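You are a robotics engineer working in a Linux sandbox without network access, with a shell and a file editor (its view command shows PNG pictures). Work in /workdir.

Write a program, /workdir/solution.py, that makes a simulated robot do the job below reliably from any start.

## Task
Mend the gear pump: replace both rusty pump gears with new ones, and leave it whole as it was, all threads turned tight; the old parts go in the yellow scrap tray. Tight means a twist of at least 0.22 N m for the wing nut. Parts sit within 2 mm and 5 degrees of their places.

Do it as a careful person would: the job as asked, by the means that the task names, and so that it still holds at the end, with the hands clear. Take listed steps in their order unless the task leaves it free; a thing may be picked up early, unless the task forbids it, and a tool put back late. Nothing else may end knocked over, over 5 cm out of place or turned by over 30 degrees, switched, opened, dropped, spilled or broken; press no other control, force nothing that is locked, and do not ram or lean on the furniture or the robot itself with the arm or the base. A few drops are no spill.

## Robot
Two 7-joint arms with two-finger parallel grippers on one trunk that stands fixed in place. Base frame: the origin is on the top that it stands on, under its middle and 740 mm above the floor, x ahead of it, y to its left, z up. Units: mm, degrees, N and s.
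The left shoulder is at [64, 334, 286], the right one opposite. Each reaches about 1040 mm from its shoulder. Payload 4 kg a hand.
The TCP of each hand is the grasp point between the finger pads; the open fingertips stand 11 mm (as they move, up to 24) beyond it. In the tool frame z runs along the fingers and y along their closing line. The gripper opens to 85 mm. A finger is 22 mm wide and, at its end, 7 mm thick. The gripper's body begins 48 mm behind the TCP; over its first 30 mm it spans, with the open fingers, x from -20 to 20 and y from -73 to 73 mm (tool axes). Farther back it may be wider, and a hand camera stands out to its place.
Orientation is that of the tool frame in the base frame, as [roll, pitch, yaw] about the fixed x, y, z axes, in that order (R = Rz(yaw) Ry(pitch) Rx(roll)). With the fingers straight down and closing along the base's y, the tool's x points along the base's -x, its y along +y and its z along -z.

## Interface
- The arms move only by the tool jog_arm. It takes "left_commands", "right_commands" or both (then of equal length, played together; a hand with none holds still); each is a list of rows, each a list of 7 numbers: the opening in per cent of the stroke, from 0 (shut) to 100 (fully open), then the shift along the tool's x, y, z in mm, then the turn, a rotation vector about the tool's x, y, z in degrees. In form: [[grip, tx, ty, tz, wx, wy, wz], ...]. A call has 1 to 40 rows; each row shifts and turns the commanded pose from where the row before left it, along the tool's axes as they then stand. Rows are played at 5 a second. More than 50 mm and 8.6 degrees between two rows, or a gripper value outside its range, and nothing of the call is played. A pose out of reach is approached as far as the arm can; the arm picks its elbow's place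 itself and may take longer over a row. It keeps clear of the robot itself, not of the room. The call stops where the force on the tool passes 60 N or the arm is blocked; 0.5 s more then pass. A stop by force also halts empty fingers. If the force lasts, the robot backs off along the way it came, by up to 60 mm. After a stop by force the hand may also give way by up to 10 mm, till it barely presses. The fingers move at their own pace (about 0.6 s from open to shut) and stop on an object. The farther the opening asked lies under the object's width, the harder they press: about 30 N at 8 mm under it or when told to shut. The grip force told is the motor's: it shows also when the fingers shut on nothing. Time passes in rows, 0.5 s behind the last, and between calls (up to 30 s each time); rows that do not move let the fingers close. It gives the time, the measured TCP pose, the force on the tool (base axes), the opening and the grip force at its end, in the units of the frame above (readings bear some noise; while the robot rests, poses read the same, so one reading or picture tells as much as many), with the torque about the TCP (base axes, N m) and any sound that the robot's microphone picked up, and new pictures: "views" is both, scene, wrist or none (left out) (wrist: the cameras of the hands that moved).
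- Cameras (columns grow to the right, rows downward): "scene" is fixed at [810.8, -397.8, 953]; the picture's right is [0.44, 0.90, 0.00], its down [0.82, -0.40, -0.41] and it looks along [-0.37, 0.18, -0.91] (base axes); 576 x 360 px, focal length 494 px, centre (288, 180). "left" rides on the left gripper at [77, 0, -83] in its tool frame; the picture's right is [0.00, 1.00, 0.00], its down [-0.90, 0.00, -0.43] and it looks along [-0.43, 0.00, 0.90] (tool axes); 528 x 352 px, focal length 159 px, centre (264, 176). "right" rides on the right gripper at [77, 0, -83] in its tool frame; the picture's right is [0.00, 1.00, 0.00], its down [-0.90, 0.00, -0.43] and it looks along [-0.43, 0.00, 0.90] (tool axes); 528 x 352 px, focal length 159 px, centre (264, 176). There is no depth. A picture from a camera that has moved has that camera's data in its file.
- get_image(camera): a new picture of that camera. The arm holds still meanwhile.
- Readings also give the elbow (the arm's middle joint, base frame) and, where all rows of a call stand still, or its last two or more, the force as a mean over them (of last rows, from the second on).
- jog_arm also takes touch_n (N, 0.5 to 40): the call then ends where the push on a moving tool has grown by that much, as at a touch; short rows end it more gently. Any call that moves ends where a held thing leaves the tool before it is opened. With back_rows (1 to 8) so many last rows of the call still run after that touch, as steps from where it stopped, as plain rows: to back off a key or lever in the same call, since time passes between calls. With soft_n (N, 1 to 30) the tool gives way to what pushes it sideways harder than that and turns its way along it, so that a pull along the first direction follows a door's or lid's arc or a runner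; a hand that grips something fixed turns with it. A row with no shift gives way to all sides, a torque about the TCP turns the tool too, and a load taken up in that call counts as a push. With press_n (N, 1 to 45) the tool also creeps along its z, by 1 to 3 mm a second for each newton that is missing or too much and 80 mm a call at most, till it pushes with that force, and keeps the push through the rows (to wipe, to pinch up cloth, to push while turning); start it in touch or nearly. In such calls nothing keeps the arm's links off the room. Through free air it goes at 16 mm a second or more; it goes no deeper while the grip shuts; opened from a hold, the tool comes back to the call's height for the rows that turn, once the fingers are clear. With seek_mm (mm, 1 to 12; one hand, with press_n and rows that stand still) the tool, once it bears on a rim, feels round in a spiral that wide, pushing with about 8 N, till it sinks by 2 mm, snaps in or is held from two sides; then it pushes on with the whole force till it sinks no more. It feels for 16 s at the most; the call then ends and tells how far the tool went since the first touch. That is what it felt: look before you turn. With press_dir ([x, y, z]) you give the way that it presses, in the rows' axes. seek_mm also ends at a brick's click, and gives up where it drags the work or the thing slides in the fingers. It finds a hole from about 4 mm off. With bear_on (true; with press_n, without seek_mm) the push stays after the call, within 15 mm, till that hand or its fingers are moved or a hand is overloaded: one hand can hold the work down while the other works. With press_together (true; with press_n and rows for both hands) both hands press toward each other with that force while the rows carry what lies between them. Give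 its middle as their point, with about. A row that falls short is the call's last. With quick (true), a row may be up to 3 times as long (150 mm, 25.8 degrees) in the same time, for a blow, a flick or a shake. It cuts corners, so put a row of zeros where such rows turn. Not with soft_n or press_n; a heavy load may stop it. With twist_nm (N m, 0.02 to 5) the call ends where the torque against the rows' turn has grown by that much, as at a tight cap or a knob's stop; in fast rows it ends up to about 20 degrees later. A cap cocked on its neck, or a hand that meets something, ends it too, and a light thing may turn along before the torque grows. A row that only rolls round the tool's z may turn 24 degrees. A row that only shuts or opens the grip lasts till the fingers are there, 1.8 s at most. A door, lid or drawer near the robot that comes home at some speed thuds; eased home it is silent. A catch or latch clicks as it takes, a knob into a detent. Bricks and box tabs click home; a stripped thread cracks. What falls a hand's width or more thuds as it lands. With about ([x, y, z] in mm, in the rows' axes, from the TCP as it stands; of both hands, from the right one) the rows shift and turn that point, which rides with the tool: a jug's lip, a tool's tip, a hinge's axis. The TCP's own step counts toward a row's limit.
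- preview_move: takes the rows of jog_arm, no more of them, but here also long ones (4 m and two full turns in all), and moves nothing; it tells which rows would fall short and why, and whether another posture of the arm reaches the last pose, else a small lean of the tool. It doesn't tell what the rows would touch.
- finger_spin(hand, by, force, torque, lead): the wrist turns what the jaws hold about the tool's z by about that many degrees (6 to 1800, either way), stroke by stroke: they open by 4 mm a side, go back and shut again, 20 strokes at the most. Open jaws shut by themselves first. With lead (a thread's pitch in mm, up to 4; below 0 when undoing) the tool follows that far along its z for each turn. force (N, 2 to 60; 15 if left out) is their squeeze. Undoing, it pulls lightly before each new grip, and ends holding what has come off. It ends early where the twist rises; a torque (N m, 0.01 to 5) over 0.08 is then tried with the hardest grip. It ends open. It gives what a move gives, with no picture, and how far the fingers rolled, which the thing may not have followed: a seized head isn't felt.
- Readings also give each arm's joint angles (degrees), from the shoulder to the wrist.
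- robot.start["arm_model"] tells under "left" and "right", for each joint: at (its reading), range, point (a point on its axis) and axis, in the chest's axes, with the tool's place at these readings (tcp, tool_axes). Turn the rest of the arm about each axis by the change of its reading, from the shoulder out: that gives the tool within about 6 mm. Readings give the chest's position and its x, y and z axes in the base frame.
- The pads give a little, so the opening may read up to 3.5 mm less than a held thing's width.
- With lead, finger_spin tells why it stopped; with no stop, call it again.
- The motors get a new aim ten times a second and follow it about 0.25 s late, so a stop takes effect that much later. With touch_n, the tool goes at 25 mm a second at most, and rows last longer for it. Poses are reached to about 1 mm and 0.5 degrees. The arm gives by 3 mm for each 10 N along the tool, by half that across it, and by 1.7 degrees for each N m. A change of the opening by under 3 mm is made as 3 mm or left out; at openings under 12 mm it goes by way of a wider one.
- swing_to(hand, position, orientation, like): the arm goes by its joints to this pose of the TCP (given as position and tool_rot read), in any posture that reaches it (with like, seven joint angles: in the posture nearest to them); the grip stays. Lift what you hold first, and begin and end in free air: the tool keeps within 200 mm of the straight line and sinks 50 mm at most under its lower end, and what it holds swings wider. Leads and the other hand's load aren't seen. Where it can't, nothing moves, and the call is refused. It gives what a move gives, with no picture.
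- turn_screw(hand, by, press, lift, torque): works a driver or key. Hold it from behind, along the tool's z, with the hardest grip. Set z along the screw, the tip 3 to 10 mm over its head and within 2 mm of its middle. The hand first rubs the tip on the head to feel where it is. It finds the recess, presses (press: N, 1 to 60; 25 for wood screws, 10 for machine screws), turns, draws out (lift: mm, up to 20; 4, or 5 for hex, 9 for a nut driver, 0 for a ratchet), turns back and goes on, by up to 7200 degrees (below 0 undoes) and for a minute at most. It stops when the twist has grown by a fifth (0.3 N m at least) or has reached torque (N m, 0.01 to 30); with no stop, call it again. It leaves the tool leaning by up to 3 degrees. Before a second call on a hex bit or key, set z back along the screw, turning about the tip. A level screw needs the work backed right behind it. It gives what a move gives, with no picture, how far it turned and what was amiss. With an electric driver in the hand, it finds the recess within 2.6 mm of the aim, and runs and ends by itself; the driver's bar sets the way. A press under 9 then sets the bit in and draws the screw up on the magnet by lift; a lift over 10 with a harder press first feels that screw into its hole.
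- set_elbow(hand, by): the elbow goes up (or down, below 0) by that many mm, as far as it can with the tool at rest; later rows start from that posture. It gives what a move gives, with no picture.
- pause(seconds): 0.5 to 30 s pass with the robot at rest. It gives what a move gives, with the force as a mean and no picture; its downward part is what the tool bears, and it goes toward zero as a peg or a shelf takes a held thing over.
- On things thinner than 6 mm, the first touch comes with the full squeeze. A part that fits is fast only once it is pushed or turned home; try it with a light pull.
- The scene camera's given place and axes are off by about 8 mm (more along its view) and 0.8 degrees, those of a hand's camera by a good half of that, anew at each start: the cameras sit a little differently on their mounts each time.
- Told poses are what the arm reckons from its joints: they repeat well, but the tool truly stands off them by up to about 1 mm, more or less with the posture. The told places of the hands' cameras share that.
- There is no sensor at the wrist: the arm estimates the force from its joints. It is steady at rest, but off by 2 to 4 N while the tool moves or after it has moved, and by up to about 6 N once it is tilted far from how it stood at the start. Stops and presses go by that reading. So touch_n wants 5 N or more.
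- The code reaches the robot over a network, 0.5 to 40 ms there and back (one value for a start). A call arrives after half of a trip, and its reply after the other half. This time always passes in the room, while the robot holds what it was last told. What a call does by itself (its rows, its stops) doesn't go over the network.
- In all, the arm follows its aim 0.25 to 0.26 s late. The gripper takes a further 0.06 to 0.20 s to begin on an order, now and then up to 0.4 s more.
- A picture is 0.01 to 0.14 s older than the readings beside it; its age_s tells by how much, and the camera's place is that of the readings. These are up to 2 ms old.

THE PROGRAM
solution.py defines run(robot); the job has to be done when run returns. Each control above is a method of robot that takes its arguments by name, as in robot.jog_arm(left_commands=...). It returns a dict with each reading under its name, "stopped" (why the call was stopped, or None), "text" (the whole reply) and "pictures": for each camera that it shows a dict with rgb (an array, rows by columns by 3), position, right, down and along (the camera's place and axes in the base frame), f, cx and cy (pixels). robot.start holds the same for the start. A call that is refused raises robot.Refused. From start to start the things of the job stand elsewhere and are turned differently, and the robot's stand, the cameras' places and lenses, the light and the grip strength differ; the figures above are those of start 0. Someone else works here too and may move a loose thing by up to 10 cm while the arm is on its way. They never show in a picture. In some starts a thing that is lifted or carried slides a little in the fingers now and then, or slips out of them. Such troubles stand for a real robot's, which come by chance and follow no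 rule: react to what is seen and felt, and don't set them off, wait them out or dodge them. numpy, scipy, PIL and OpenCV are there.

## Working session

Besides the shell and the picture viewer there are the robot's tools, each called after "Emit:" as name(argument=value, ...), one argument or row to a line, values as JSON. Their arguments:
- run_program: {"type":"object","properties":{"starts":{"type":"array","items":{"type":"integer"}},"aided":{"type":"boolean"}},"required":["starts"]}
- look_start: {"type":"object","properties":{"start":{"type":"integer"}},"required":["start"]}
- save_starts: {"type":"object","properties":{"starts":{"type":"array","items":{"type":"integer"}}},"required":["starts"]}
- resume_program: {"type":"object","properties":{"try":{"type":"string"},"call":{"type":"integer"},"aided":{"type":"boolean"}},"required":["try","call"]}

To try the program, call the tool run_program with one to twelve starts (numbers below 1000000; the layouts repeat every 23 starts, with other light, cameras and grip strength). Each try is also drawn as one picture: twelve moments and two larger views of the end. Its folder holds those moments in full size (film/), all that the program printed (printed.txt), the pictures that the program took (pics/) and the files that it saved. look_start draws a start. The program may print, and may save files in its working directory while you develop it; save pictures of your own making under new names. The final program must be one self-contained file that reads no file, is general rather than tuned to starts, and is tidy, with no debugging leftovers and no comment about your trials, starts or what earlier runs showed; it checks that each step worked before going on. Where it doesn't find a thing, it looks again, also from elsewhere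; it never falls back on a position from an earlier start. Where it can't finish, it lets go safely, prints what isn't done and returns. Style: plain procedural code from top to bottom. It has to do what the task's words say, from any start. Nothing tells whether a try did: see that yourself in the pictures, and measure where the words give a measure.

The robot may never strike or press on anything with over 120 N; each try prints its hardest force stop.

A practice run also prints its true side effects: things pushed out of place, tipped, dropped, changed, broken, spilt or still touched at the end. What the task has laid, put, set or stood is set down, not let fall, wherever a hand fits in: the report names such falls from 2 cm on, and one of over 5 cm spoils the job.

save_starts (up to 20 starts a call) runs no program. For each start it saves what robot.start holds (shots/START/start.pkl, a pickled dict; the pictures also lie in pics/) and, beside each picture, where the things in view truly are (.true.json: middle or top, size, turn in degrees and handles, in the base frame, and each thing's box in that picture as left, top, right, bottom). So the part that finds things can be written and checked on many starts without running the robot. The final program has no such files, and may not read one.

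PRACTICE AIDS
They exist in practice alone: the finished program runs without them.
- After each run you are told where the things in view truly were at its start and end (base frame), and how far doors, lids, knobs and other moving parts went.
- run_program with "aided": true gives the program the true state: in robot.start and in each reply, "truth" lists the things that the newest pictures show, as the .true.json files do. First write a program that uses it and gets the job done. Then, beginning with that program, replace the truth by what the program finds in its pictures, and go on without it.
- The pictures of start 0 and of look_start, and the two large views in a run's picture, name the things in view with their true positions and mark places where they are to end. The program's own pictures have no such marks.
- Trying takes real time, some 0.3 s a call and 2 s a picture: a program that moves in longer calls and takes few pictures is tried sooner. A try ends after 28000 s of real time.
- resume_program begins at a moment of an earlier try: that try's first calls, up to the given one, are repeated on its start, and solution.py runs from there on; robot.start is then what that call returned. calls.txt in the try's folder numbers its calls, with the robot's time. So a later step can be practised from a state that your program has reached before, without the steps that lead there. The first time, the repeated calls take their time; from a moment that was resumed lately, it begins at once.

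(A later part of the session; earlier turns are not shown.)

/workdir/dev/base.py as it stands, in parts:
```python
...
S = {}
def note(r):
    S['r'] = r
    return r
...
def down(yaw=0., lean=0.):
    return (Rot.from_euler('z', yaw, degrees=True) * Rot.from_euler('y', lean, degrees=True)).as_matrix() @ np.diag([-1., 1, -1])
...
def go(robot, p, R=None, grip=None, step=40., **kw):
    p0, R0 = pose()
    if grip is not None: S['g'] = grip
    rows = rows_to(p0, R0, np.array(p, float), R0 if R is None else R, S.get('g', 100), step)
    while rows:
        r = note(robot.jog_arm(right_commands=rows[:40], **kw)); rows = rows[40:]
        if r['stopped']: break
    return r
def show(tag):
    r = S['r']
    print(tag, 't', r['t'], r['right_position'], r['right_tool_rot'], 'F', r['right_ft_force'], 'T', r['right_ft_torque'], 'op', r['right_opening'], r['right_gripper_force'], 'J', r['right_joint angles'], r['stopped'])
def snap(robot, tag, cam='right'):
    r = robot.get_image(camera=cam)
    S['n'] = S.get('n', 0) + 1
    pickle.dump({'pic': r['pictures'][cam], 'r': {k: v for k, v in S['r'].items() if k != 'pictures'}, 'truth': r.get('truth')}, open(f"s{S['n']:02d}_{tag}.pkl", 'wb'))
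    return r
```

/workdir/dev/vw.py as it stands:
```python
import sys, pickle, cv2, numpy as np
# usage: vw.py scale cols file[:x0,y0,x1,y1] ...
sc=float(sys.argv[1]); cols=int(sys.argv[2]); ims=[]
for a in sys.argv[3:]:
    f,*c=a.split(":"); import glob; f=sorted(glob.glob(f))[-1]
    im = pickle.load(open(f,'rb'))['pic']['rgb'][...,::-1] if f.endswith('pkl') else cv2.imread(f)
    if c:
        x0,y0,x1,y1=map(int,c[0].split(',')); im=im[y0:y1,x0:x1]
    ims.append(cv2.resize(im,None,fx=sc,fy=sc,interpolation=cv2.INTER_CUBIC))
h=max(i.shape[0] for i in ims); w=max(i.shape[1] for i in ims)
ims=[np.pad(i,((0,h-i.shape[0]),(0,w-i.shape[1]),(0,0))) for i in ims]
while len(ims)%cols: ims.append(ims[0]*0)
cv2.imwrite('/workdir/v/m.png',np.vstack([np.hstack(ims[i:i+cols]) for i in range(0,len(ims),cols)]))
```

```bash
cd /workdir; cat > dev/cal1.py <<'EOF'
import pickle, glob, sys, numpy as np, cv2
from scipy.spatial.transform import Rotation as Rot
from scipy.optimize import least_squares
np.set_printoptions(precision=3,suppress=True,linewidth=200)
def cam(v,d,mode):
    p=v['pic']
    if mode==0:
        C=np.array(p['position']); M=np.array([p['right'],p['down'],p['along']]).T
    else:
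        s=v['r']; R=Rot.from_euler('xyz',s['right_tool_rot'],degrees=True).as_matrix()
        a=np.radians(25.5); M=R@np.array([[0,1,0],[-np.cos(a),0,-np.sin(a)],[-np.sin(a),0,np.cos(a)]]).T; C=s['right_position']+R@[77.4,0.7,-82.2]
    return C+M@d[:3], M@Rot.from_rotvec(d[3:6],degrees=True).as_matrix(), p['f']*(1+d[6]/100 if len(d)>6 else 1)
def proj(c,P):
    q=(P-c[0])@c[1]; return q[...,:2]/q[...,2:]*c[2]+[263.5,175.5]
def back(c,uv,z):
    d=np.concatenate([(uv-[263.5,175.5])/c[2],np.ones(uv.shape[:-1]+(1,))],-1)@c[1].T
    return c[0]+d*((z-c[0][2])/d[...,2])[...,None]
def calib(V,mode,cx=475,verbose=True):
    X,Y=np.meshgrid(np.arange(cx-340,cx+340,1.),np.arange(-345,-45,1.),indexing='ij'); G=np.dstack([X,Y,X*0+12])
    d=np.zeros(6)
    for it,sr in enumerate([14,3,2]):
        T=[]
        for v in V:
            c=cam(v,d,mode); uv=proj(c,G).astype(np.float32); rgb=v['pic']['rgb'].astype(np.float32)
            im=cv2.remap(rgb,uv[...,0],uv[...,1],cv2.INTER_CUBIC)
            s=im.sum(2)+1; r=im[...,0]/s; g=im[...,1]/s
            ok=(abs(r-.46)<.05)&(abs(g-.345)<.03)&(s>150)&(np.linalg.norm(G-c[0],axis=2)<300)&(((G-c[0])@c[1])[...,2]>10)
            ok=cv2.erode(ok.astype(np.uint8),np.ones((5,5)))
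            L=np.log(s).astype(np.float32); T.append((cv2.GaussianBlur(L,(0,0),1)-cv2.GaussianBlur(L,(0,0),5),ok,c))
        Mt=[]; h=16
        for i in range(len(V)):
            for j in range(i+1,len(V)):
                ok=cv2.erode(T[i][1]&T[j][1],np.ones((2*h+1,2*h+1)),borderValue=0)
                A=[];B=[]
                for x in range(h+sr,680-h-sr,16):
                    for y in range(h+sr,300-h-sr,16):
                        if not ok[x,y]: continue
                        m=cv2.matchTemplate(T[j][0][x-h-sr:x+h+sr+1,y-h-sr:y+h+sr+1],T[i][0][x-h:x+h+1,y-h:y+h+1],cv2.TM_CCOEFF_NORMED)
                        a,b=np.unravel_index(m.argmax(),m.shape)
                        if m[a,b]<.6 or a in(0,2*sr) or b in(0,2*sr): continue
                        da=(m[a+1,b]-m[a-1,b])/2/(2*m[a,b]-m[a+1,b]-m[a-1,b]); db=(m[a,b+1]-m[a,b-1])/2/(2*m[a,b]-m[a,b+1]-m[a,b-1])
                        A.append(G[x,y]);B.append(G[x,y]+[a+da-sr,b+db-sr,0])
                if A: Mt.append((i,j,proj(T[i][2],np.array(A)),proj(T[j][2],np.array(B))))
        def res(d,split=False):
            cs=[cam(v,d,mode) for v in V]
            r=[(back(cs[i],a,12)-back(cs[j],b,12))[:,:2] for i,j,a,b in Mt]
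            return r if split else np.concatenate(r).ravel()
        d=least_squares(res,d,loss='soft_l1',f_scale=.4).x
        if verbose: print(mode,d,len(res(d))//2,np.median(abs(res(d))))
    if verbose:
        for (i,j,a,b),r in zip(Mt,res(d,True)):
            if len(r)>15: print(i,j,len(r),np.median(r,0),np.median(abs(r-np.median(r,0)),0))
    return d,T
if __name__=='__main__':
    V=[pickle.load(open(f,'rb')) for f in sorted(glob.glob(sys.argv[1]+'/s*.pkl'))]
    for mode in (0,1): d,T=calib(V,mode)
    cv2.imwrite('v/m.png',np.hstack([np.clip(128+t[0]*2000,0,255)*(.4+.6*t[1]) for t in T[:6]]))
EOF
python3 dev/cal1.py runs/003_start0
```

```text
0 [-0.008  3.734 11.135 -0.523 -0.117  0.05 ] 569 0.18576957224891544
0 [ 0.069  3.751 11.132 -0.514 -0.142  0.059] 776 0.18788705108013914
0 [ 0.07   3.753 11.129 -0.514 -0.144  0.062] 748 0.1828990215195745
1 2 37 [ 0.161 -0.104] [0.091 0.101]
1 3 46 [ 0.16  -0.244] [0.096 0.093]
1 5 33 [ 0.093 -0.165] [0.053 0.08 ]
1 9 31 [-0.044 -0.033] [0.072 0.086]
2 3 46 [-0.036 -0.121] [0.136 0.188]
2 5 26 [-0.123 -0.018] [0.097 0.071]
2 7 24 [0.06  0.029] [0.072 0.119]
2 8 17 [-0.143 -0.248] [0.13  0.134]
2 9 52 [-0.223  0.081] [0.07  0.094]
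3 5 26 [-0.117  0.069] [0.131 0.153]
3 6 19 [-0.211  0.458] [0.108 0.182]
3 9 34 [-0.22   0.205] [0.088 0.147]
4 5 31 [0.208 0.355] [0.133 0.127]
4 6 63 [0.21  0.448] [0.102 0.075]
5 6 39 [0.007 0.112] [0.113 0.1  ]
5 9 36 [-0.076  0.143] [0.131 0.125]
6 9 18 [ 0.148 -0.153] [0.201 0.119]
7 8 21 [-0.171 -0.214] [0.116 0.06 ]
7 9 21 [-0.211 -0.004] [0.098 0.145]
1 [ 0.734  4.097 11.003 -0.423 -0.292  0.059] 618 0.18688432372667307
1 [ 0.57   4.07  10.989 -0.431 -0.259  0.055] 714 0.15666339713393995
1 [ 0.554  4.018 10.972 -0.442 -0.256  0.053] 747 0.15137488045255054
1 2 36 [-0.197 -0.104] [0.107 0.094]
1 3 44 [-0.233 -0.037] [0.11  0.107]
1 5 32 [0.013 0.067] [0.082 0.077]
1 9 32 [-0.236 -0.01 ] [0.117 0.086]
2 3 44 [-0.015  0.149] [0.116 0.136]
2 5 26 [0.155 0.155] [0.098 0.088]
2 7 24 [ 0.026 -0.11 ] [0.102 0.087]
2 8 18 [-0.042 -0.204] [0.169 0.104]
2 9 50 [-0.011  0.109] [0.095 0.09 ]
3 4 16 [0.021 0.054] [0.136 0.098]
3 5 29 [0.19  0.006] [0.109 0.08 ]
3 6 21 [-0.191 -0.402] [0.106 0.128]
3 9 33 [-0.027 -0.091] [0.129 0.084]
4 5 34 [0.076 0.043] [0.084 0.08 ]
4 6 61 [-0.181 -0.352] [0.134 0.112]
5 6 41 [-0.241 -0.446] [0.095 0.103]
5 9 36 [-0.184 -0.06 ] [0.106 0.098]
6 9 16 [0.076 0.337] [0.115 0.139]
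7 8 19 [ 0.007 -0.034] [0.132 0.077]
7 9 21 [0.098 0.268] [0.083 0.122]/workdir/dev/cal1.py:29: RuntimeWarning: invalid value encountered in log
  L=np.log(s).astype(np.float32); T.append((cv2.GaussianBlur(L,(0,0),1)-cv2.GaussianBlur(L,(0,0),5),ok,c))
[ WARN:0@3.627] global loadsave.cpp:1063 imwrite_ Unsupported depth image for selected encoder is fallbacked to CV_8U.
```

View /workdir/v/m.png

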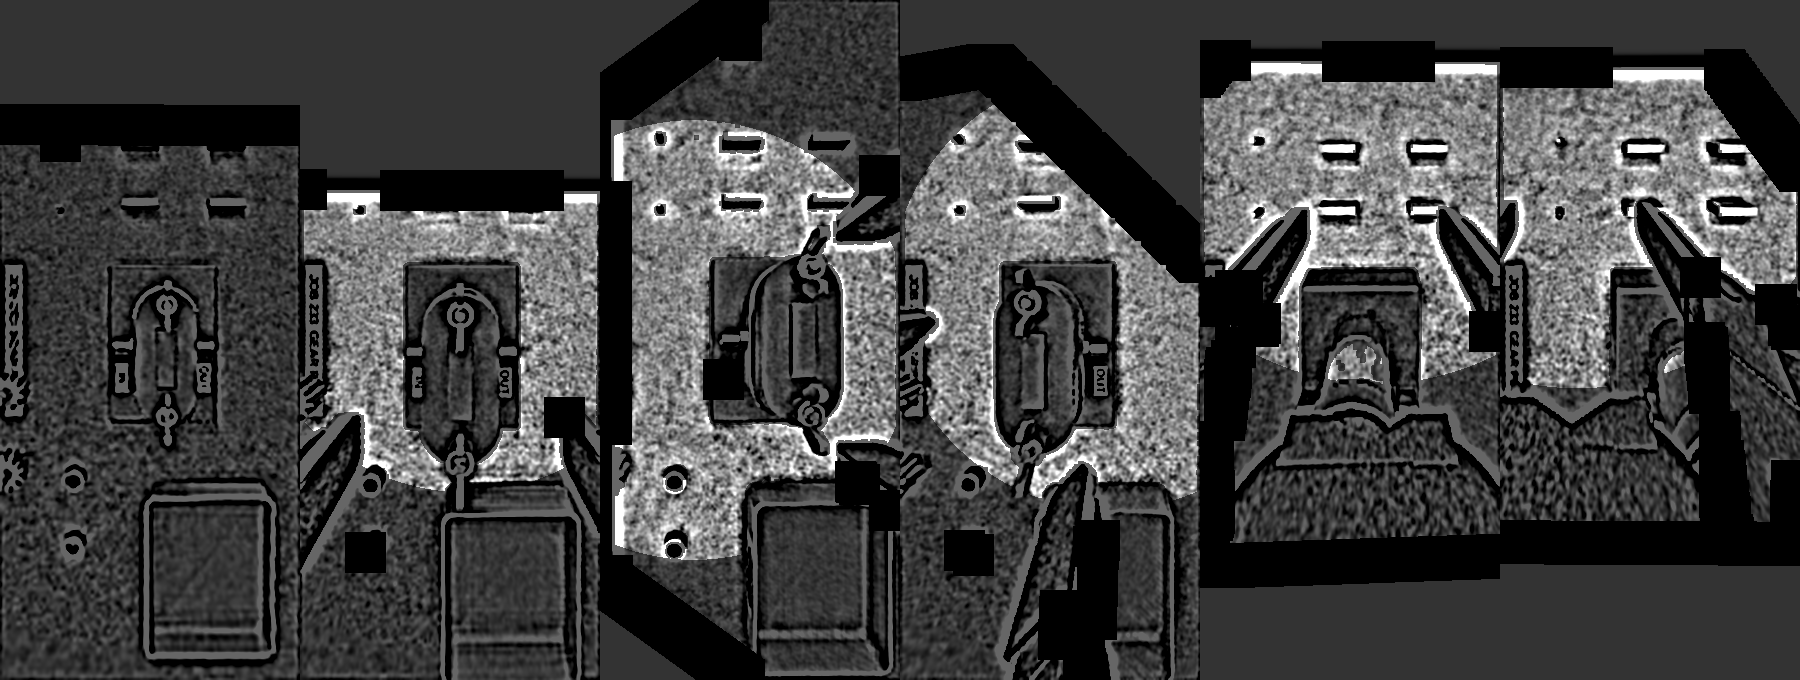

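```bash
cd /workdir; cat > dev/rect.py <<'EOF'
import sys; sys.path.insert(0,'/workdir/dev')
from cal1 import *
def load(pat): return pickle.load(open(sorted(glob.glob(pat))[-1],'rb'))
def rect(v,d,c0,half,z,k=6,step=10,c=None):
    c=c or cam(v,d,1)
    X,Y=np.meshgrid(c0[0]+np.arange(-half[0]*k,half[0]*k)/k,c0[1]-np.arange(-half[1]*k,half[1]*k)/k)
    uv=proj(c,np.dstack([X,Y,X*0+z])).astype(np.float32)
    im=cv2.remap(v['pic']['rgb'][...,::-1].copy(),uv[...,0],uv[...,1],cv2.INTER_CUBIC); o=im.copy()
    for x in range(-(half[0]//step)*step,half[0],step):
        u=int((x+half[0])*k); cv2.line(o,(u,0),(u,9999),(255,255,0),1); cv2.putText(im,str(x+c0[0]),(u+1,10),0,.35,(255,255,255))
    for y in range(-(half[1]//step)*step,half[1],step):
        u=int((-y+half[1])*k); cv2.line(o,(0,u),(9999,u),(255,255,0),1); cv2.putText(im,str(y+c0[1]),(0,u-1),0,.35,(255,255,255))
    return cv2.addWeighted(im,.7,o,.3,0)
def sheet(ims,cols,f='/workdir/v/m.png'):
    h=max(i.shape[0] for i in ims); w=max(i.shape[1] for i in ims)
    ims=[np.pad(i,((0,h-i.shape[0]+2),(0,w-i.shape[1]+2),(0,0))) for i in ims]
    while len(ims)%cols: ims.append(ims[0]*0)
    cv2.imwrite(f,np.vstack([np.hstack(ims[i:i+cols]) for i in range(0,len(ims),cols)]))
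D0=np.array([0.554,4.018,10.972,-0.442,-0.256,0.053])
EOF
python3 -c "
import sys; sys.path.insert(0,'dev')
from rect import *
r='runs/003_start0/'
sheet([rect(load(r+s+'*'),D0,(310,-200),(60,110),22,4) for s in ['s05','s06','s03']],3)
"
```

```text
(no output)
```

View /workdir/v/m.png

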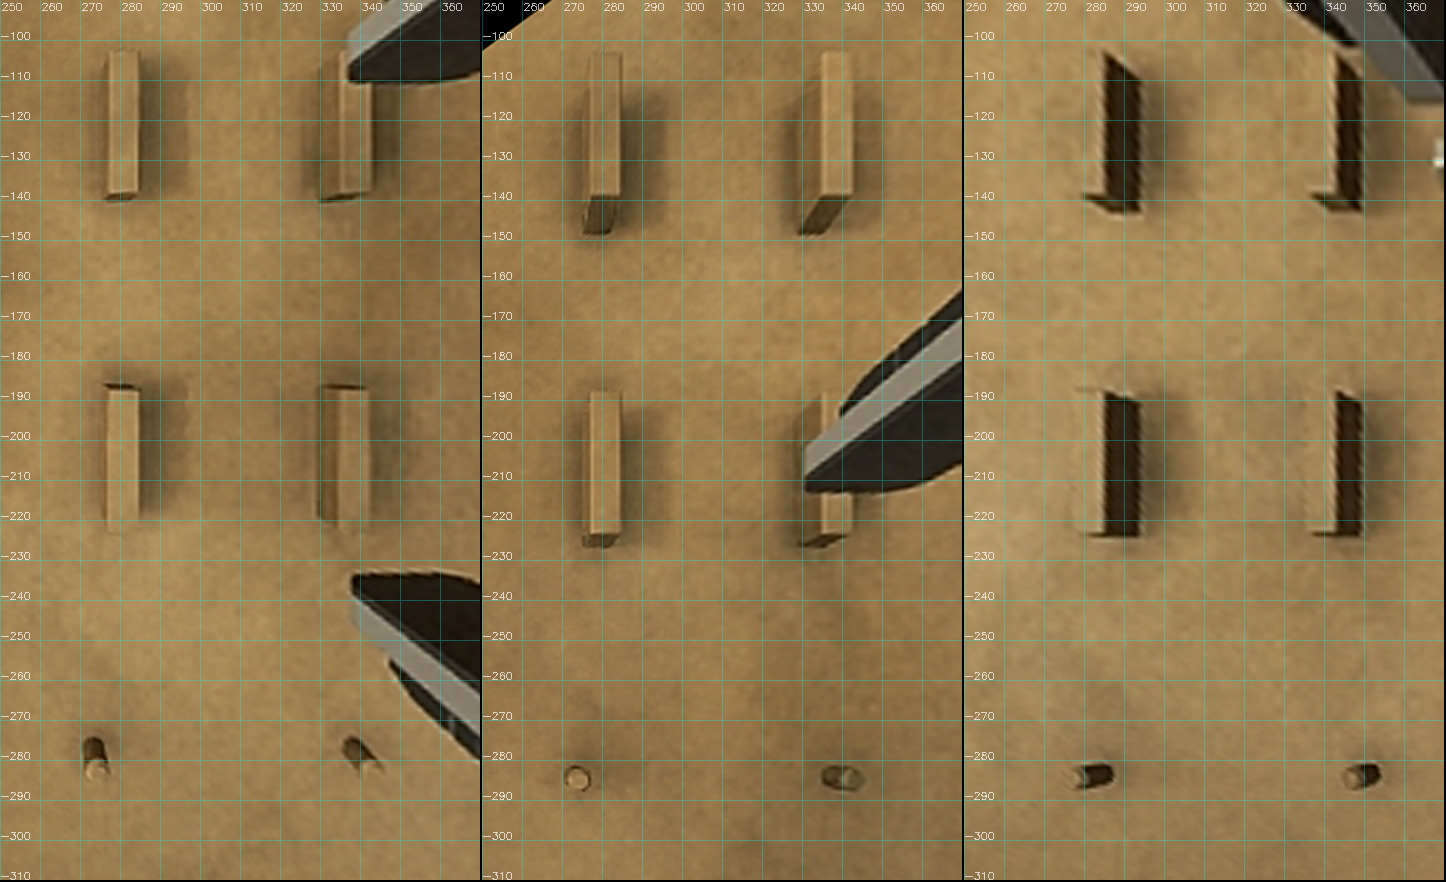

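```bash
cd /workdir; cat >> dev/base.py <<'EOF'
def jog(robot, rows, **kw):
    S['g'] = rows[-1][0]
    return note(robot.jog_arm(right_commands=rows, **kw))
def grip(robot, mm, n=1):
    return jog(robot, [[mm / .85, 0, 0, 0, 0, 0, 0]] * n)
def truth(r, *names):
    for t in r['truth']:
        if any(n in t['name'] for n in names): print('   TRUE', t['name'], t.get('centre'), 'yaw', t['yaw'], 'tilt', t.get('tilt'), t.get('foot_top_z'))
EOF
cat > dev/e2.py <<'EOF'
def run(robot):
    note(robot.start)
    r = note(robot.swing_to(hand='right', position=[475, -230, 250], orientation=[180, 0, 180], like=[60, 55, 95, 95, -55, 90, -140])); show('swing'); print(r['text'])
    go(robot, [432, -183, 150], down(0)); show('a')
    for i in range(3):
        jog(robot, [[100,0,0,0,0,0,0]]); show('rest')
    for i in range(3):
        go(robot, [432, -183, 150], down(0)); show('again')
    for i in range(3):
        jog(robot, [[100,0.3,0,0,0,0,0]]); show('x+.3')
    for i in range(3):
        jog(robot, [[100,0,0.3,0,0,0,0]]); show('y+.3')
    grip(robot, 30); show('g30'); snap(robot, 'g30')
    grip(robot, 0); show('g0'); snap(robot, 'g0')
    r = go(robot, [475, -183, 125], down(0)); show('above')
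    r = go(robot, [475, -183, 100], down(0), step=2, touch_n=5); show('touch'); print(r['text'])
    go(robot, [475, -183, 135], down(0)); grip(robot, 30)
    go(robot, [432, -183, 135], down(0)); show('a')
    go(robot, [432, -183, 135], down(0)); show('a')
    go(robot, [432, -183, 116], down(0), step=10); show('a'); snap(robot, 'pre')
    grip(robot, 0); show('shut'); truth(snap(robot, 'held'), 'wing'); snap(robot, 'held', 'scene')
    grip(robot, 30); 
    go(robot, [432, -183, 110], down(0), step=10); show('a'); snap(robot, 'pre')
    grip(robot, 0); show('shut'); truth(snap(robot, 'held'), 'wing')
    for i in range(12):
        jog(robot, [[0,0,0,0,0,0,-7.5]]); show('turn'); 
        if i % 3 == 2: truth(snap(robot, 'turn'), 'wing')
EOF
cat dev/base.py dev/e2.py > solution.py
```

```text
(no output)
```

Emit:
run_program(
  starts=[0],
  aided=true,
)

```text
start 0: the program ran to its end; ended at 36 s after 50 calls; force stops 0; side effects: gp nut0 is still touched; picture: runs/004_start0/film.png
truly, at the start (base frame, mm): new pump gear middle [519.0, -328.0, 37.0], turned 109.0 degrees; new pump gear middle [593.0, -329.0, 37.0], turned -110.0 degrees; bronze wear plate middle [475.0, -183.0, 64.0], turned 0.0 degrees; red pump cover middle [475.0, -183.0, 79.0], turned 0.0 degrees; wing nut middle [432.0, -183.0, 97.0], turned 0.0 degrees; wing nut middle [518.0, -183.0, 97.0], turned 0.0 degrees; scrap top [690.0, -140.0, 16.0], turned 0.0 degrees; gear pump leaflet middle [506.0, 101.0, 133.0], turned 8.0 degrees; red pump body middle [475.0, -183.0, 56.0], turned 0.0 degrees; gear pump job board middle [475.0, -195.0, 11.0], turned 0.0 degrees
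truly, at the end (base frame, mm): new pump gear middle [519.0, -328.0, 37.0], turned 109.0 degrees; new pump gear middle [593.0, -329.0, 37.0], turned -110.0 degrees; bronze wear plate middle [475.0, -183.0, 64.0], turned 0.0 degrees; red pump cover middle [475.0, -183.0, 79.0], turned 0.0 degrees; wing nut middle [432.0, -183.0, 97.0], turned 80.0 degrees; wing nut middle [518.0, -183.0, 97.0], turned 0.0 degrees; scrap top [690.0, -140.0, 16.0], turned 0.0 degrees; red pump body middle [475.0, -183.0, 56.0], turned 0.0 degrees; gear pump job board middle [475.0, -195.0, 11.0], turned 0.0 degrees; yellow scrap tray middle [690.0, -140.0, 26.0], turned 0.0 degrees; gear pump leaflet middle [506.0, 101.0, 133.0], turned 8.0 degrees
2.0, -183.2, 110.7] [-179.8, 0.0, -172.6] F [-1.6, -1.3, 3.1] T [0.33, -0.3, -0.06] op 16.1 29.6 J [70.3, 59.3, 88.6, 113.4, -61.7, 77.0, -133.2] None
turn t 28.4 [432.1, -182.9, 110.5] [-179.9, 0.1, -165.0] F [-1.2, -0.6, 4.6] T [-0.07, -0.01, 0.17] op 15.7 29.9 J [70.1, 58.0, 87.2, 113.4, -60.9, 75.5, -126.2] None
turn t 29.1 [432.1, -182.8, 110.5] [-180.0, 0.0, -157.4] F [-0.7, -0.2, 3.9] T [0.04, 0.0, 0.02] op 15.7 29.4 J [70.0, 57.3, 86.5, 113.4, -60.5, 74.8, -119.0] None
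   TRUE wing nut [432.0, -183.0, 97.0] yaw 14.0 tilt 0 [86.0, 108.0]
   TRUE wing nut [518.0, -183.0, 97.0] yaw 0.0 tilt 0 [86.0, 108.0]
turn t 29.9 [432.1, -182.8, 110.5] [180.0, 0.1, -149.8] F [-0.7, 1.1, 4.2] T [0.0, 0.04, -0.06] op 15.7 29.6 J [69.8, 56.0, 85.1, 113.4, -59.7, 73.3, -112.2] None
turn t 30.6 [432.0, -182.7, 110.6] [180.0, 0.1, -142.4] F [0.2, 1.0, 2.8] T [0.28, 0.16, 0.09] op 15.7 30.0 J [69.5, 54.8, 83.7, 113.5, -58.8, 71.8, -105.6] None
turn t 31.3 [432.0, -182.7, 110.6] [-180.0, 0.0, -135.0] F [-0.1, 1.5, 2.8] T [0.01, -0.06, 0.04] op 15.7 30.4 J [69.3, 53.6, 82.3, 113.4, -57.8, 70.4, -99.2] None
   TRUE wing nut [432.0, -183.0, 97.0] yaw 36.0 tilt 0 [86.0, 108.0]
   TRUE wing nut [518.0, -183.0, 97.0] yaw 0.0 tilt 0 [86.0, 108.0]
turn t 32.0 [432.0, -182.6, 110.6] [-179.9, -0.2, -127.3] F [0.3, 1.3, 4.6] T [0.28, 0.04, -0.09] op 15.7 29.6 J [69.2, 53.0, 81.4, 113.2, -57.1, 69.7, -92.2] None
turn t 32.8 [431.9, -182.6, 110.6] [-179.9, -0.1, -119.7] F [1.7, 2.4, 3.9] T [-0.09, 0.24, -0.14] op 15.7 29.4 J [68.9, 51.6, 79.9, 113.3, -56.2, 68.1, -85.5] None
turn t 33.5 [431.8, -182.6, 110.6] [-179.9, 0.0, -112.3] F [0.1, 2.2, 4.5] T [-0.08, -0.13, -0.01] op 15.7 29.2 J [68.5, 50.3, 78.3, 113.4, -55.3, 66.6, -79.0] None
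   TRUE wing nut [432.0, -183.0, 97.0] yaw 58.0 tilt 0 [86.0, 108.0]
   TRUE wing nut [518.0, -183.0, 97.0] yaw 0.0 tilt 0 [86.0, 108.0]
turn t 34.2 [431.7, -182.6, 110.6] [-179.9, 0.1, -104.8] F [0.6, 3.7, 4.2] T [-0.19, 0.02, -0.01] op 15.7 29.4 J [68.0, 49.0, 76.7, 113.5, -54.2, 65.0, -72.5] None
turn t 35.0 [431.7, -182.6, 110.6] [180.0, -0.1, -97.3] F [1.1, 3.0, 3.7] T [0.1, 0.09, 0.02] op 15.7 29.7 J [67.9, 48.5, 75.8, 113.3, -53.4, 64.4, -65.8] None
turn t 35.7 [431.7, -182.6, 110.7] [180.0, -0.1, -89.8] F [-1.3, 0.7, 3.5] T [0.06, 0.12, -0.11] op 15.7 29.7 J [67.3, 47.2, 74.1, 113.3, -52.2, 63.0, -59.5] None
   TRUE wing nut [432.0, -183.0, 97.0] yaw 80.0 tilt 0 [87.0, 108.0]
   TRUE wing nut [518.0, -183.0, 97.0] yaw 0.0 tilt 0 [86.0, 108.0]
```

```bash
cd /workdir; cat $(ls -d runs/* | tail -1)/printed.txt | grep -v '^left\|^chest\|518.0' | sed 's/J \[[^]]*\]//'
```

```text
swing t 2.8 [474.6, -230.1, 250.2] [179.9, -0.2, 179.9] F [-0.9, -1.0, 1.3] T [0.02, -0.13, 0.08] op 85.0 0.1  None
t: 2.8
right_position: [474.6, -230.1, 250.2]
right_tool_rot: [179.9, -0.2, 179.9]
right_ft_force: [-0.9, -1.0, 1.3]
right_ft_torque: [0.02, -0.13, 0.08]
right_opening: 85.0
right_gripper_force: 0.1
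right_joint angles: [62.6, 50.0, 97.9, 95.6, -49.4, 92.6, -143.3]
right_elbow: [221.0, -46.1, 551.0]
a t 4.1 [432.9, -183.5, 149.1] [-179.9, 0.2, 180.0] F [0.3, -1.2, 1.6] T [0.09, 0.21, -0.12] op 85.0 0.1  None
rest t 4.8 [432.9, -183.7, 149.7] [-179.9, 0.2, 180.0] F [0.3, -1.3, 1.0] T [0.06, 0.17, -0.11] op 85.0 0.0  None
rest t 5.5 [432.9, -183.7, 149.7] [-179.9, 0.2, 180.0] F [0.3, -1.3, 0.9] T [0.08, 0.18, -0.1] op 85.0 0.1  None
rest t 6.2 [432.9, -183.7, 149.7] [-179.9, 0.2, 180.0] F [0.3, -1.3, 0.9] T [0.05, 0.18, -0.11] op 85.0 0.1  None
again t 7.0 [431.8, -182.0, 149.8] [-179.9, 0.2, 180.0] F [0.2, -1.2, 0.7] T [0.25, 0.06, -0.08] op 85.0 0.0  None
again t 7.7 [432.2, -183.6, 149.6] [179.8, -0.3, 180.0] F [-0.1, -0.5, -0.4] T [0.0, 0.08, 0.06] op 85.0 0.0  None
again t 8.4 [431.4, -183.2, 150.3] [-179.9, 0.2, 180.0] F [0.5, -0.6, -0.8] T [0.11, 0.18, 0.01] op 85.0 0.1  None
x+.3 t 9.1 [431.4, -183.1, 150.2] [-179.9, 0.2, 180.0] F [0.4, -0.6, -0.7] T [0.12, 0.17, 0.02] op 85.0 0.0  None
x+.3 t 9.9 [431.4, -183.1, 150.2] [-179.9, 0.2, 180.0] F [0.5, -0.5, -0.6] T [0.09, 0.18, 0.02] op 85.0 0.1  None
x+.3 t 10.6 [430.6, -182.8, 150.3] [-179.9, 0.2, 180.0] F [0.3, -0.4, -0.1] T [0.03, 0.1, 0.04] op 85.0 0.2  None
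y+.3 t 11.3 [430.6, -182.8, 150.3] [-179.9, 0.2, 180.0] F [0.3, -0.5, 0.0] T [0.03, 0.08, 0.05] op 85.0 0.1  None
y+.3 t 12.0 [430.6, -182.8, 150.3] [-179.9, 0.2, 180.0] F [0.3, -0.3, -0.1] T [0.0, 0.09, 0.03] op 85.0 0.0  None
y+.3 t 12.8 [431.1, -181.9, 150.2] [-179.9, 0.2, 180.0] F [0.7, -0.7, 0.4] T [0.05, 0.11, 0.16] op 85.0 0.2  None
g30 t 13.9 [431.0, -182.0, 150.1] [-179.9, 0.2, 180.0] F [0.7, -0.6, 0.2] T [0.03, 0.12, 0.15] op 30.1 0.2  None
g0 t 15.0 [431.0, -182.0, 150.0] [-179.9, 0.2, 180.0] F [0.5, -0.7, 0.3] T [0.04, 0.09, 0.15] op 0.0 24.1  None
above t 16.0 [474.9, -183.3, 124.8] [-179.8, -0.1, 180.0] F [-0.2, -1.0, 0.5] T [0.05, 0.06, 0.13] op 0.0 23.9  None
touch t 18.3 [475.1, -183.0, 113.2] [-179.9, 0.2, -180.0] F [-0.5, -0.7, 1.5] T [-0.02, 0.05, 0.15] op 0.0 20.1  stopped in row 9 (right hand): the force on the tool changed by as much as was asked; the commanded pose now lies on the row's line, as far along as the tool got
t: 18.3
right_position: [475.1, -183.0, 113.2]
right_tool_rot: [-179.9, 0.2, -180.0]
right_ft_force: [-0.5, -0.7, 1.5]
right_ft_torque: [-0.02, 0.05, 0.15]
right_opening: 0.0
right_gripper_force: 20.1
right_joint angles: [65.2, 61.9, 87.9, 105.7, -63.3, 80.7, -142.2]
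right_elbow: [228.0, 5.0, 478.0]
right joints allow a turn about the tool's z of: [40.0, -360.0]
stopped in row 9 (right hand): the force on the tool changed by as much as was asked; the commanded pose now lies on the row's line, as far along as the tool got
a t 21.0 [431.5, -182.7, 134.7] [179.9, 0.3, -180.0] F [1.2, 0.4, 0.9] T [-0.13, 0.34, 0.09] op 30.1 0.0  None
a t 21.8 [433.1, -183.3, 134.7] [179.8, -0.3, 180.0] F [-0.5, 0.3, 0.5] T [-0.02, 0.07, 0.04] op 30.1 0.0  None
a t 22.7 [431.7, -183.5, 116.0] [-180.0, 0.2, 180.0] F [0.7, -0.3, 1.5] T [0.05, 0.11, 0.19] op 30.1 0.1  None
shut t 23.8 [431.5, -183.0, 116.3] [-180.0, 0.2, 180.0] F [0.6, 0.7, 1.1] T [0.04, 0.04, 0.03] op 16.1 29.5  None
   TRUE wing nut [432.0, -183.0, 97.0] yaw 0.0 tilt 0 [86.0, 108.0]
a t 25.7 [431.5, -183.2, 110.7] [-180.0, 0.2, 180.0] F [-0.1, -1.1, 1.7] T [0.19, -0.06, -0.02] op 29.7 0.1  None
shut t 26.9 [431.6, -183.1, 110.8] [-179.6, 0.0, -180.0] F [-1.3, 0.1, 1.1] T [0.09, -0.16, 0.0] op 16.1 29.5  None
   TRUE wing nut [432.0, -183.0, 97.0] yaw 0.0 tilt 0 [86.0, 108.0]
turn t 27.6 [432.0, -183.2, 110.7] [-179.8, 0.0, -172.6] F [-1.6, -1.3, 3.1] T [0.33, -0.3, -0.06] op 16.1 29.6  None
turn t 28.4 [432.1, -182.9, 110.5] [-179.9, 0.1, -165.0] F [-1.2, -0.6, 4.6] T [-0.07, -0.01, 0.17] op 15.7 29.9  None
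turn t 29.1 [432.1, -182.8, 110.5] [-180.0, 0.0, -157.4] F [-0.7, -0.2, 3.9] T [0.04, 0.0, 0.02] op 15.7 29.4  None
   TRUE wing nut [432.0, -183.0, 97.0] yaw 14.0 tilt 0 [86.0, 108.0]
turn t 29.9 [432.1, -182.8, 110.5] [180.0, 0.1, -149.8] F [-0.7, 1.1, 4.2] T [0.0, 0.04, -0.06] op 15.7 29.6  None
turn t 30.6 [432.0, -182.7, 110.6] [180.0, 0.1, -142.4] F [0.2, 1.0, 2.8] T [0.28, 0.16, 0.09] op 15.7 30.0  None
turn t 31.3 [432.0, -182.7, 110.6] [-180.0, 0.0, -135.0] F [-0.1, 1.5, 2.8] T [0.01, -0.06, 0.04] op 15.7 30.4  None
   TRUE wing nut [432.0, -183.0, 97.0] yaw 36.0 tilt 0 [86.0, 108.0]
turn t 32.0 [432.0, -182.6, 110.6] [-179.9, -0.2, -127.3] F [0.3, 1.3, 4.6] T [0.28, 0.04, -0.09] op 15.7 29.6  None
turn t 32.8 [431.9, -182.6, 110.6] [-179.9, -0.1, -119.7] F [1.7, 2.4, 3.9] T [-0.09, 0.24, -0.14] op 15.7 29.4  None
turn t 33.5 [431.8, -182.6, 110.6] [-179.9, 0.0, -112.3] F [0.1, 2.2, 4.5] T [-0.08, -0.13, -0.01] op 15.7 29.2  None
   TRUE wing nut [432.0, -183.0, 97.0] yaw 58.0 tilt 0 [86.0, 108.0]
turn t 34.2 [431.7, -182.6, 110.6] [-179.9, 0.1, -104.8] F [0.6, 3.7, 4.2] T [-0.19, 0.02, -0.01] op 15.7 29.4  None
turn t 35.0 [431.7, -182.6, 110.6] [180.0, -0.1, -97.3] F [1.1, 3.0, 3.7] T [0.1, 0.09, 0.02] op 15.7 29.7  None
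turn t 35.7 [431.7, -182.6, 110.7] [180.0, -0.1, -89.8] F [-1.3, 0.7, 3.5] T [0.06, 0.12, -0.11] op 15.7 29.7  None
   TRUE wing nut [432.0, -183.0, 97.0] yaw 80.0 tilt 0 [87.0, 108.0]
```

```bash
cd /workdir/runs/004_start0; ls *.pkl | tr '\n' ' '; python3 ../../dev/vw.py 3 3 s01*.pkl:190,150,350,310 s02*.pkl:190,150,350,310 s03*.pkl:190,150,350,310 s07*.pkl:190,150,350,310 s09*.pkl:190,150,350,310 s11*.pkl:190,150,350,310
```

```text
s01_g30.pkl s02_g0.pkl s03_pre.pkl s04_held.pkl s05_held.pkl s06_pre.pkl s07_held.pkl s08_turn.pkl s09_turn.pkl s10_turn.pkl s11_turn.pkl 
```

View /workdir/v/m.png

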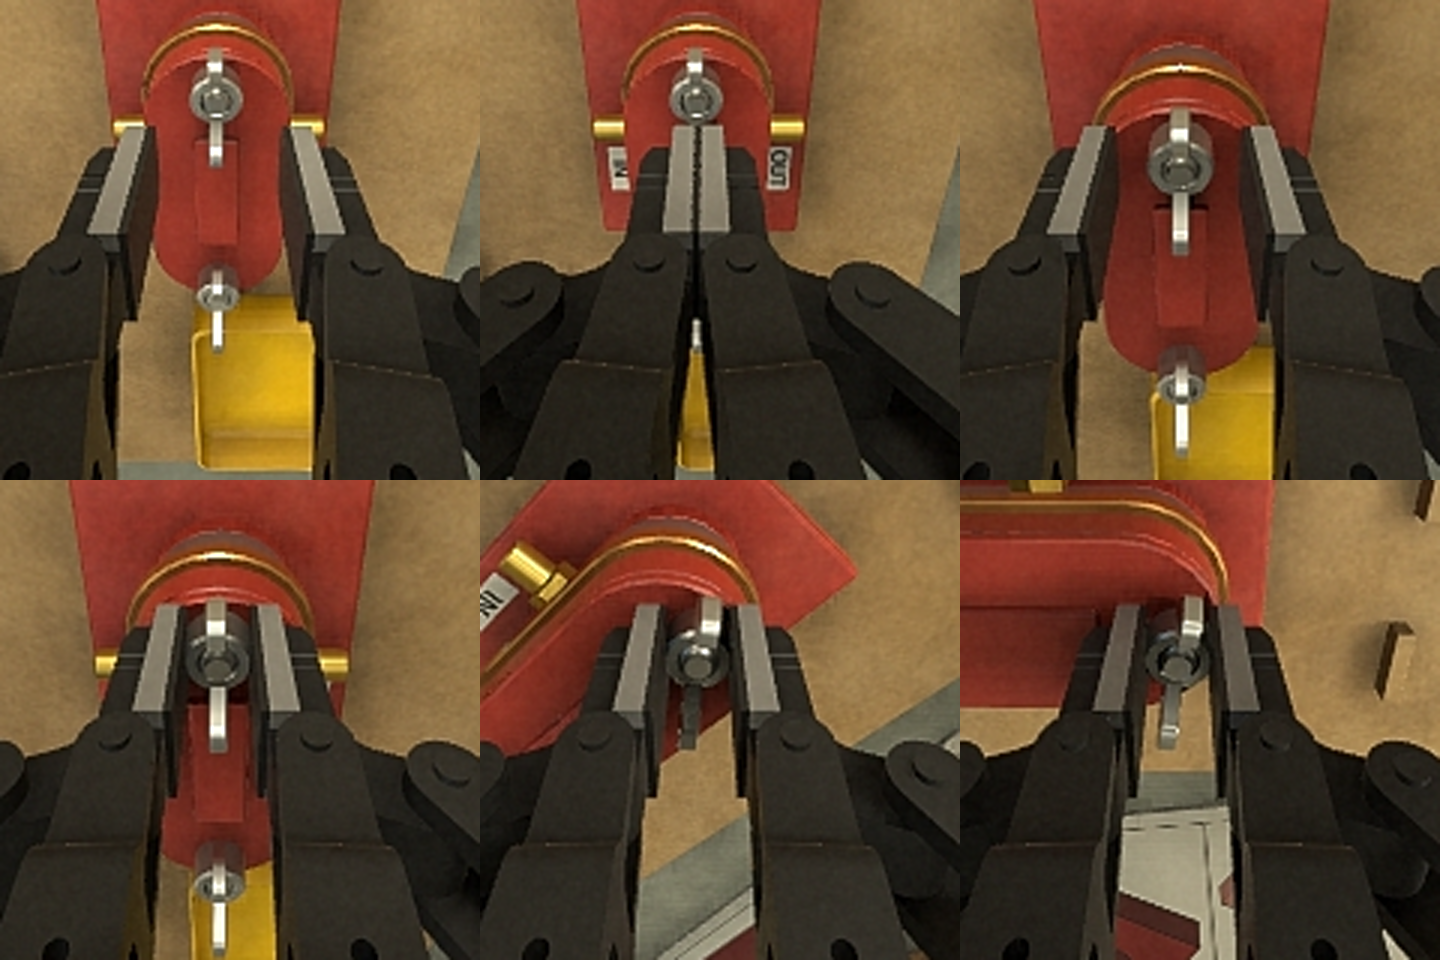

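```bash
cd /workdir; cat > dev/base.py <<'EOF'
import numpy as np, cv2, pickle, time
from scipy.spatial.transform import Rotation as Rot
np.set_printoptions(precision=2, suppress=True, linewidth=200)
S = {}
def note(r):
    S['r'] = r
    return r
def pose(r=None):
    r = r or S['r']
    return np.array(r['right_position'], float), Rot.from_euler('xyz', r['right_tool_rot'], degrees=True).as_matrix()
def yaw_of(R): return np.degrees(np.arctan2(-R[1,0], -R[0,0]))
def sync():
    S['p'], S['R'] = pose()
def down(yaw=0., lean=0.):
    return (Rot.from_euler('z', yaw, degrees=True) * Rot.from_euler('y', lean, degrees=True)).as_matrix() @ np.diag([-1., 1, -1])
def rows_to(p0, R0, p1, R1, grip, step=40., turn=8.):
    rv = Rot.from_matrix(R0.T @ R1).as_rotvec(degrees=True)
    n = max(1, int(np.ceil(max(np.linalg.norm(p1 - p0) / step, np.linalg.norm(rv) / turn))))
    d = Rot.from_rotvec(rv / n, degrees=True).as_matrix()
    rows = []; R = R0
    for i in range(n):
        rows.append([grip] + list(map(float, R.T @ (p1 - p0) / n)) + list(map(float, rv / n)))
        R = R @ d
    return rows
def jog(robot, rows, **kw):
    S['g'] = rows[-1][0]
    r = note(robot.jog_arm(right_commands=rows, **kw))
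    P = [S['p']]; Rs = [S['R']]
    for w in rows:
        P.append(P[-1] + Rs[-1] @ np.array(w[1:4], float)); Rs.append(Rs[-1] @ Rot.from_rotvec(w[4:7], degrees=True).as_matrix())
    S['p'], S['R'] = P[-1], Rs[-1]
    if r['stopped']:
        p, R = pose(); best = 1e9
        for i in range(len(rows)):
            for t in np.linspace(0, 1, 41):
                q = P[i] + t * (P[i+1] - P[i]); Q = Rs[i] @ Rot.from_rotvec(t * np.array(rows[i][4:7], float), degrees=True).as_matrix()
                e = np.linalg.norm(q - p) ** 2 + np.degrees(Rot.from_matrix(Q.T @ R).magnitude()) ** 2
                if e < best: best = e; S['p'], S['R'] = q, Q
    return r
def go(robot, p, R=None, grip=None, step=40., **kw):
    if grip is not None: S['g'] = grip / .85
    rows = rows_to(S['p'], S['R'], np.array(p, float), S['R'] if R is None else R, S.get('g', 100), step)
    while rows:
        r = jog(robot, rows[:40], **kw); rows = rows[40:]
        if r['stopped']: break
    return r
def show(tag, j=False):
    r = S['r']; p, R = pose()
    print(tag, 't', r['t'], p, 'yaw %.1f' % yaw_of(R), 'err', p - S['p'], Rot.from_matrix(R @ S['R'].T).as_rotvec(degrees=True), 'F', r['right_ft_force'], 'Tz', r['right_ft_torque'][2], 'op', r['right_opening'], r['right_gripper_force'], r['right_joint angles'] if j else '', (r['stopped'] or '')[:90], r.get('sound', ''), [l for l in r['text'].split('\n') if 'sound' in l or 'hear' in l] or '')
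def snap(robot, tag, cam='right'):
    r = robot.get_image(camera=cam)
    S['n'] = S.get('n', 0) + 1
    pickle.dump({'pic': r['pictures'][cam], 'r': {k: v for k, v in S['r'].items() if k != 'pictures'}, 'truth': r.get('truth')}, open(f"s{S['n']:02d}_{tag}.pkl", 'wb'))
    return r
def grip(robot, mm, n=1):
    return jog(robot, [[mm / .85, 0, 0, 0, 0, 0, 0]] * n)
def truth(r, *names):
    print('   TRUE', '; '.join(f"{t['name']} {t.get('centre')} yaw {t['yaw']} tilt {t.get('tilt')} {t.get('foot_top_z')}" for t in r['truth'] if any(n in t['name'] for n in names)))
def home(robot):
    note(robot.start)
    note(robot.swing_to(hand='right', position=[475, -230, 250], orientation=[180, 0, 180], like=[60, 55, 95, 95, -55, 90, -140]))
    S['p'], S['R'] = np.array([475., -230, 250]), down(0)
def roll(deg, dz=0., g=0., per=22.5):
    n = int(np.ceil(abs(deg) / per))
    return [[g / .85, 0, 0, -dz / n, 0, 0, -deg / n]] * n
EOF
cat > dev/e3.py <<'EOF'
def run(robot):
    home(robot); show('home')
    rng = np.random.default_rng(0)
    E = {k: [] for k in 'abcd'}
    for i in range(8):
        p = np.array([475, -183, 160.]) + rng.uniform(-40, 40, 3) * [1, 1, .3]
        go(robot, p); E['a'].append(pose()[0] - p)
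        go(robot, p - [0, 0, 15], step=3); E['b'].append(pose()[0] - S['p'])
        pts = [np.array([np.cos(k * 2.1), np.sin(k * 2.1), 0]) * 1.8 * (1 - k / 10) for k in range(11)]
        pts = [np.zeros(3)] + pts
        jog(robot, [[100, *map(float, b - a), 0, 0, 0] for a, b in zip(pts, pts[1:])]); E['c'].append(pose()[0] - S['p'])
        jog(robot, [[100, 0, 0, 0, 0, 0, 0]] * 10); E['d'].append(pose()[0] - S['p'])
    for k in E: print(k, np.mean(E[k], 0), np.std(E[k], 0), np.abs(E[k]).max(0))
    go(robot, [432, -183, 140], down(45), grip=50); go(robot, [432, -183, 140], down(0))
    go(robot, [432, -183, 112], step=10); show('at')
    for i in range(26):
        grip(robot, 0, 1)
        jog(robot, roll(180, dz=.625)); show('turned %d' % i)
        if i % 2 == 1: truth(snap(robot, 'turn'), 'wing')
        jog(robot, [[0, 0, 0, -1.5, 0, 0, 0], [0] * 7, [0] * 7]); show('   pull')
        if S['r']['right_ft_force'][2] > -2 and i > 3 and (pose()[0] - S['p'])[2] > -0.5:
            go(robot, S['p'] + [0, 0, 3], step=1, touch_n=6); show('   more')
            if not S['r']['stopped']: break
            go(robot, S['p'] + [0, 0, -1.5])
        else: go(robot, S['p'] + [0, 0, -1.5])
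        grip(robot, 50)
        jog(robot, roll(-180, g=50))
    go(robot, S['p'] + [0, 0, 20], step=5); show('up'); truth(snap(robot, 'up'), 'wing')
EOF
cat dev/base.py dev/e3.py > solution.py
```

```text
(no output)
```

Emit:
run_program(
  starts=[0],
  aided=true,
)

```text
start 0: the program ran to its end; ended at 198 s after 120 calls; force stops 0; side effects: gp nut0 is still touched; picture: runs/005_start0/film.png
truly, at the start (base frame, mm): new pump gear middle [519.0, -328.0, 37.0], turned 109.0 degrees; new pump gear middle [593.0, -329.0, 37.0], turned -110.0 degrees; bronze wear plate middle [475.0, -183.0, 64.0], turned 0.0 degrees; red pump cover middle [475.0, -183.0, 79.0], turned 0.0 degrees; wing nut middle [432.0, -183.0, 97.0], turned 0.0 degrees; wing nut middle [518.0, -183.0, 97.0], turned 0.0 degrees; scrap top [690.0, -140.0, 16.0], turned 0.0 degrees; gear pump leaflet middle [506.0, 101.0, 133.0], turned 8.0 degrees; red pump body middle [475.0, -183.0, 56.0], turned 0.0 degrees; gear pump job board middle [475.0, -195.0, 11.0], turned 0.0 degrees
truly, at the end (base frame, mm): new pump gear middle [519.0, -328.0, 37.0], turned 109.0 degrees; new pump gear middle [593.0, -329.0, 37.0], turned -110.0 degrees; bronze wear plate middle [475.0, -184.0, 64.0], turned 0.0 degrees; red pump cover middle [475.0, -184.0, 79.0], turned 0.0 degrees; wing nut middle [433.0, -184.0, 130.0], turned 156.0 degrees; wing nut middle [518.0, -183.0, 97.0], turned 0.0 degrees; scrap top [690.0, -140.0, 16.0], turned 0.0 degrees; red pump body middle [475.0, -184.0, 56.0], turned 0.0 degrees; gear pump job board middle [475.0, -195.0, 11.0], turned 0.0 degrees; yellow scrap tray middle [690.0, -140.0, 26.0], turned 0.0 degrees; gear pump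 leaflet middle [506.0, 101.0, 133.0], turned 8.0 degrees
 err [-0.7  -0.8  -0.48] [0.1 0.1 0.2] F [-3.6, 2.0, -4.0] Tz -0.06 op 16.1 29.6    
turned 7 t 143.8 [ 431.6 -183.4  118.6] yaw -179.6 err [-0.4 -0.4  1.6] [-0.2  0.1  0.4] F [-4.2, 0.9, -0.3] Tz -0.1 op 16.1 29.4    
   TRUE wing nut [432.0, -183.0, 102.0] yaw -23.0 tilt 0 [91.0, 113.0]; wing nut [518.0, -183.0, 97.0] yaw 0.0 tilt 0 [86.0, 108.0]
   pull t 144.9 [ 431.6 -183.4  118.6] yaw -179.4 err [-0.4 -0.4  0.1] [-0.1  0.2  0.6] F [-1.9, 0.1, -2.6] Tz -0.06 op 16.1 30.2    
turned 8 t 153.7 [ 431.1 -183.8  119.3] yaw -179.7 err [-0.9  -0.8   1.67] [0.  0.  0.3] F [-4.5, -0.2, 0.0] Tz -0.09 op 16.1 29.9    
   pull t 154.8 [ 431.2 -183.8  119.3] yaw -179.6 err [-0.8  -0.8   0.17] [-0.   0.1  0.4] F [-3.0, -0.3, -4.0] Tz -0.1 op 16.1 29.8    
turned 9 t 164.3 [ 431.5 -183.6  119.8] yaw -180.0 err [-0.5  -0.6   1.55] [-0.1  0.   0. ] F [-3.1, 3.0, -0.2] Tz -0.02 op 16.1 29.3    
   TRUE wing nut [432.0, -183.0, 103.0] yaw -24.0 tilt 0 [92.0, 114.0]; wing nut [518.0, -183.0, 97.0] yaw 0.0 tilt 0 [86.0, 108.0]
   pull t 165.4 [ 431.5 -183.7  119.9] yaw -179.8 err [-0.5  -0.7   0.15] [-0.1  0.1  0.2] F [-1.9, 3.5, -4.9] Tz 0.0 op 16.1 29.9    
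turned 10 t 174.3 [ 431.7 -183.6  120.5] yaw 179.9 err [-0.3  -0.6   1.62] [-0.2  0.  -0.1] F [-2.7, 4.3, -0.7] Tz -0.11 op 16.1 29.8    
   pull t 175.4 [ 431.8 -183.6  120.5] yaw -179.9 err [-0.2  -0.6   0.12] [-0.   0.2  0.1] F [-2.3, 4.8, -2.9] Tz -0.09 op 16.1 29.5    
turned 11 t 183.9 [ 432.  -183.8  121.7] yaw -180.0 err [-0.  -0.8  2.2] [-0.   0.2  0. ] F [-0.5, 3.0, -0.2] Tz 0.0 op 16.1 29.5    
   TRUE wing nut [432.0, -184.0, 104.0] yaw -24.0 tilt 0 [94.0, 115.0]; wing nut [518.0, -183.0, 97.0] yaw 0.0 tilt 0 [86.0, 108.0]
   pull t 185.0 [ 432.  -183.8  121.7] yaw -179.8 err [-0.  -0.8  0.7] [0.1 0.1 0.2] F [0.4, 4.0, -5.0] Tz 0.01 op 16.1 29.9    
turned 12 t 194.2 [ 432.3 -183.8  123.2] yaw -179.4 err [ 0.3  -0.8   3.07] [0.1 0.2 0.6] F [-5.3, 1.8, -0.2] Tz -0.13 op 16.1 29.9    
   pull t 195.3 [ 432.6 -184.4  124. ] yaw -179.4 err [ 0.6  -1.4   2.37] [0.1 0.3 0.6] F [-4.4, 1.5, -0.7] Tz -0.13 op 16.1 29.3    
   more t 196.5 [ 433.1 -184.3  127.3] yaw -179.9 err [ 1.1  -1.3   2.67] [-0.   0.1  0.1] F [-1.6, 1.0, -1.1] Tz 0.02 op 16.1 30.0    
up t 197.8 [ 433.1 -184.   147.1] yaw 180.0 err [ 1.1  -1.    2.47] [0.  0.2 0. ] F [-0.4, -0.2, -1.6] Tz -0.15 op 16.1 29.8    
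   TRUE wing nut [433.0, -184.0, 130.0] yaw 156.0 tilt 1 [119.0, 141.0]; wing nut [518.0, -183.0, 97.0] yaw 0.0 tilt 0 [86.0, 108.0]
```

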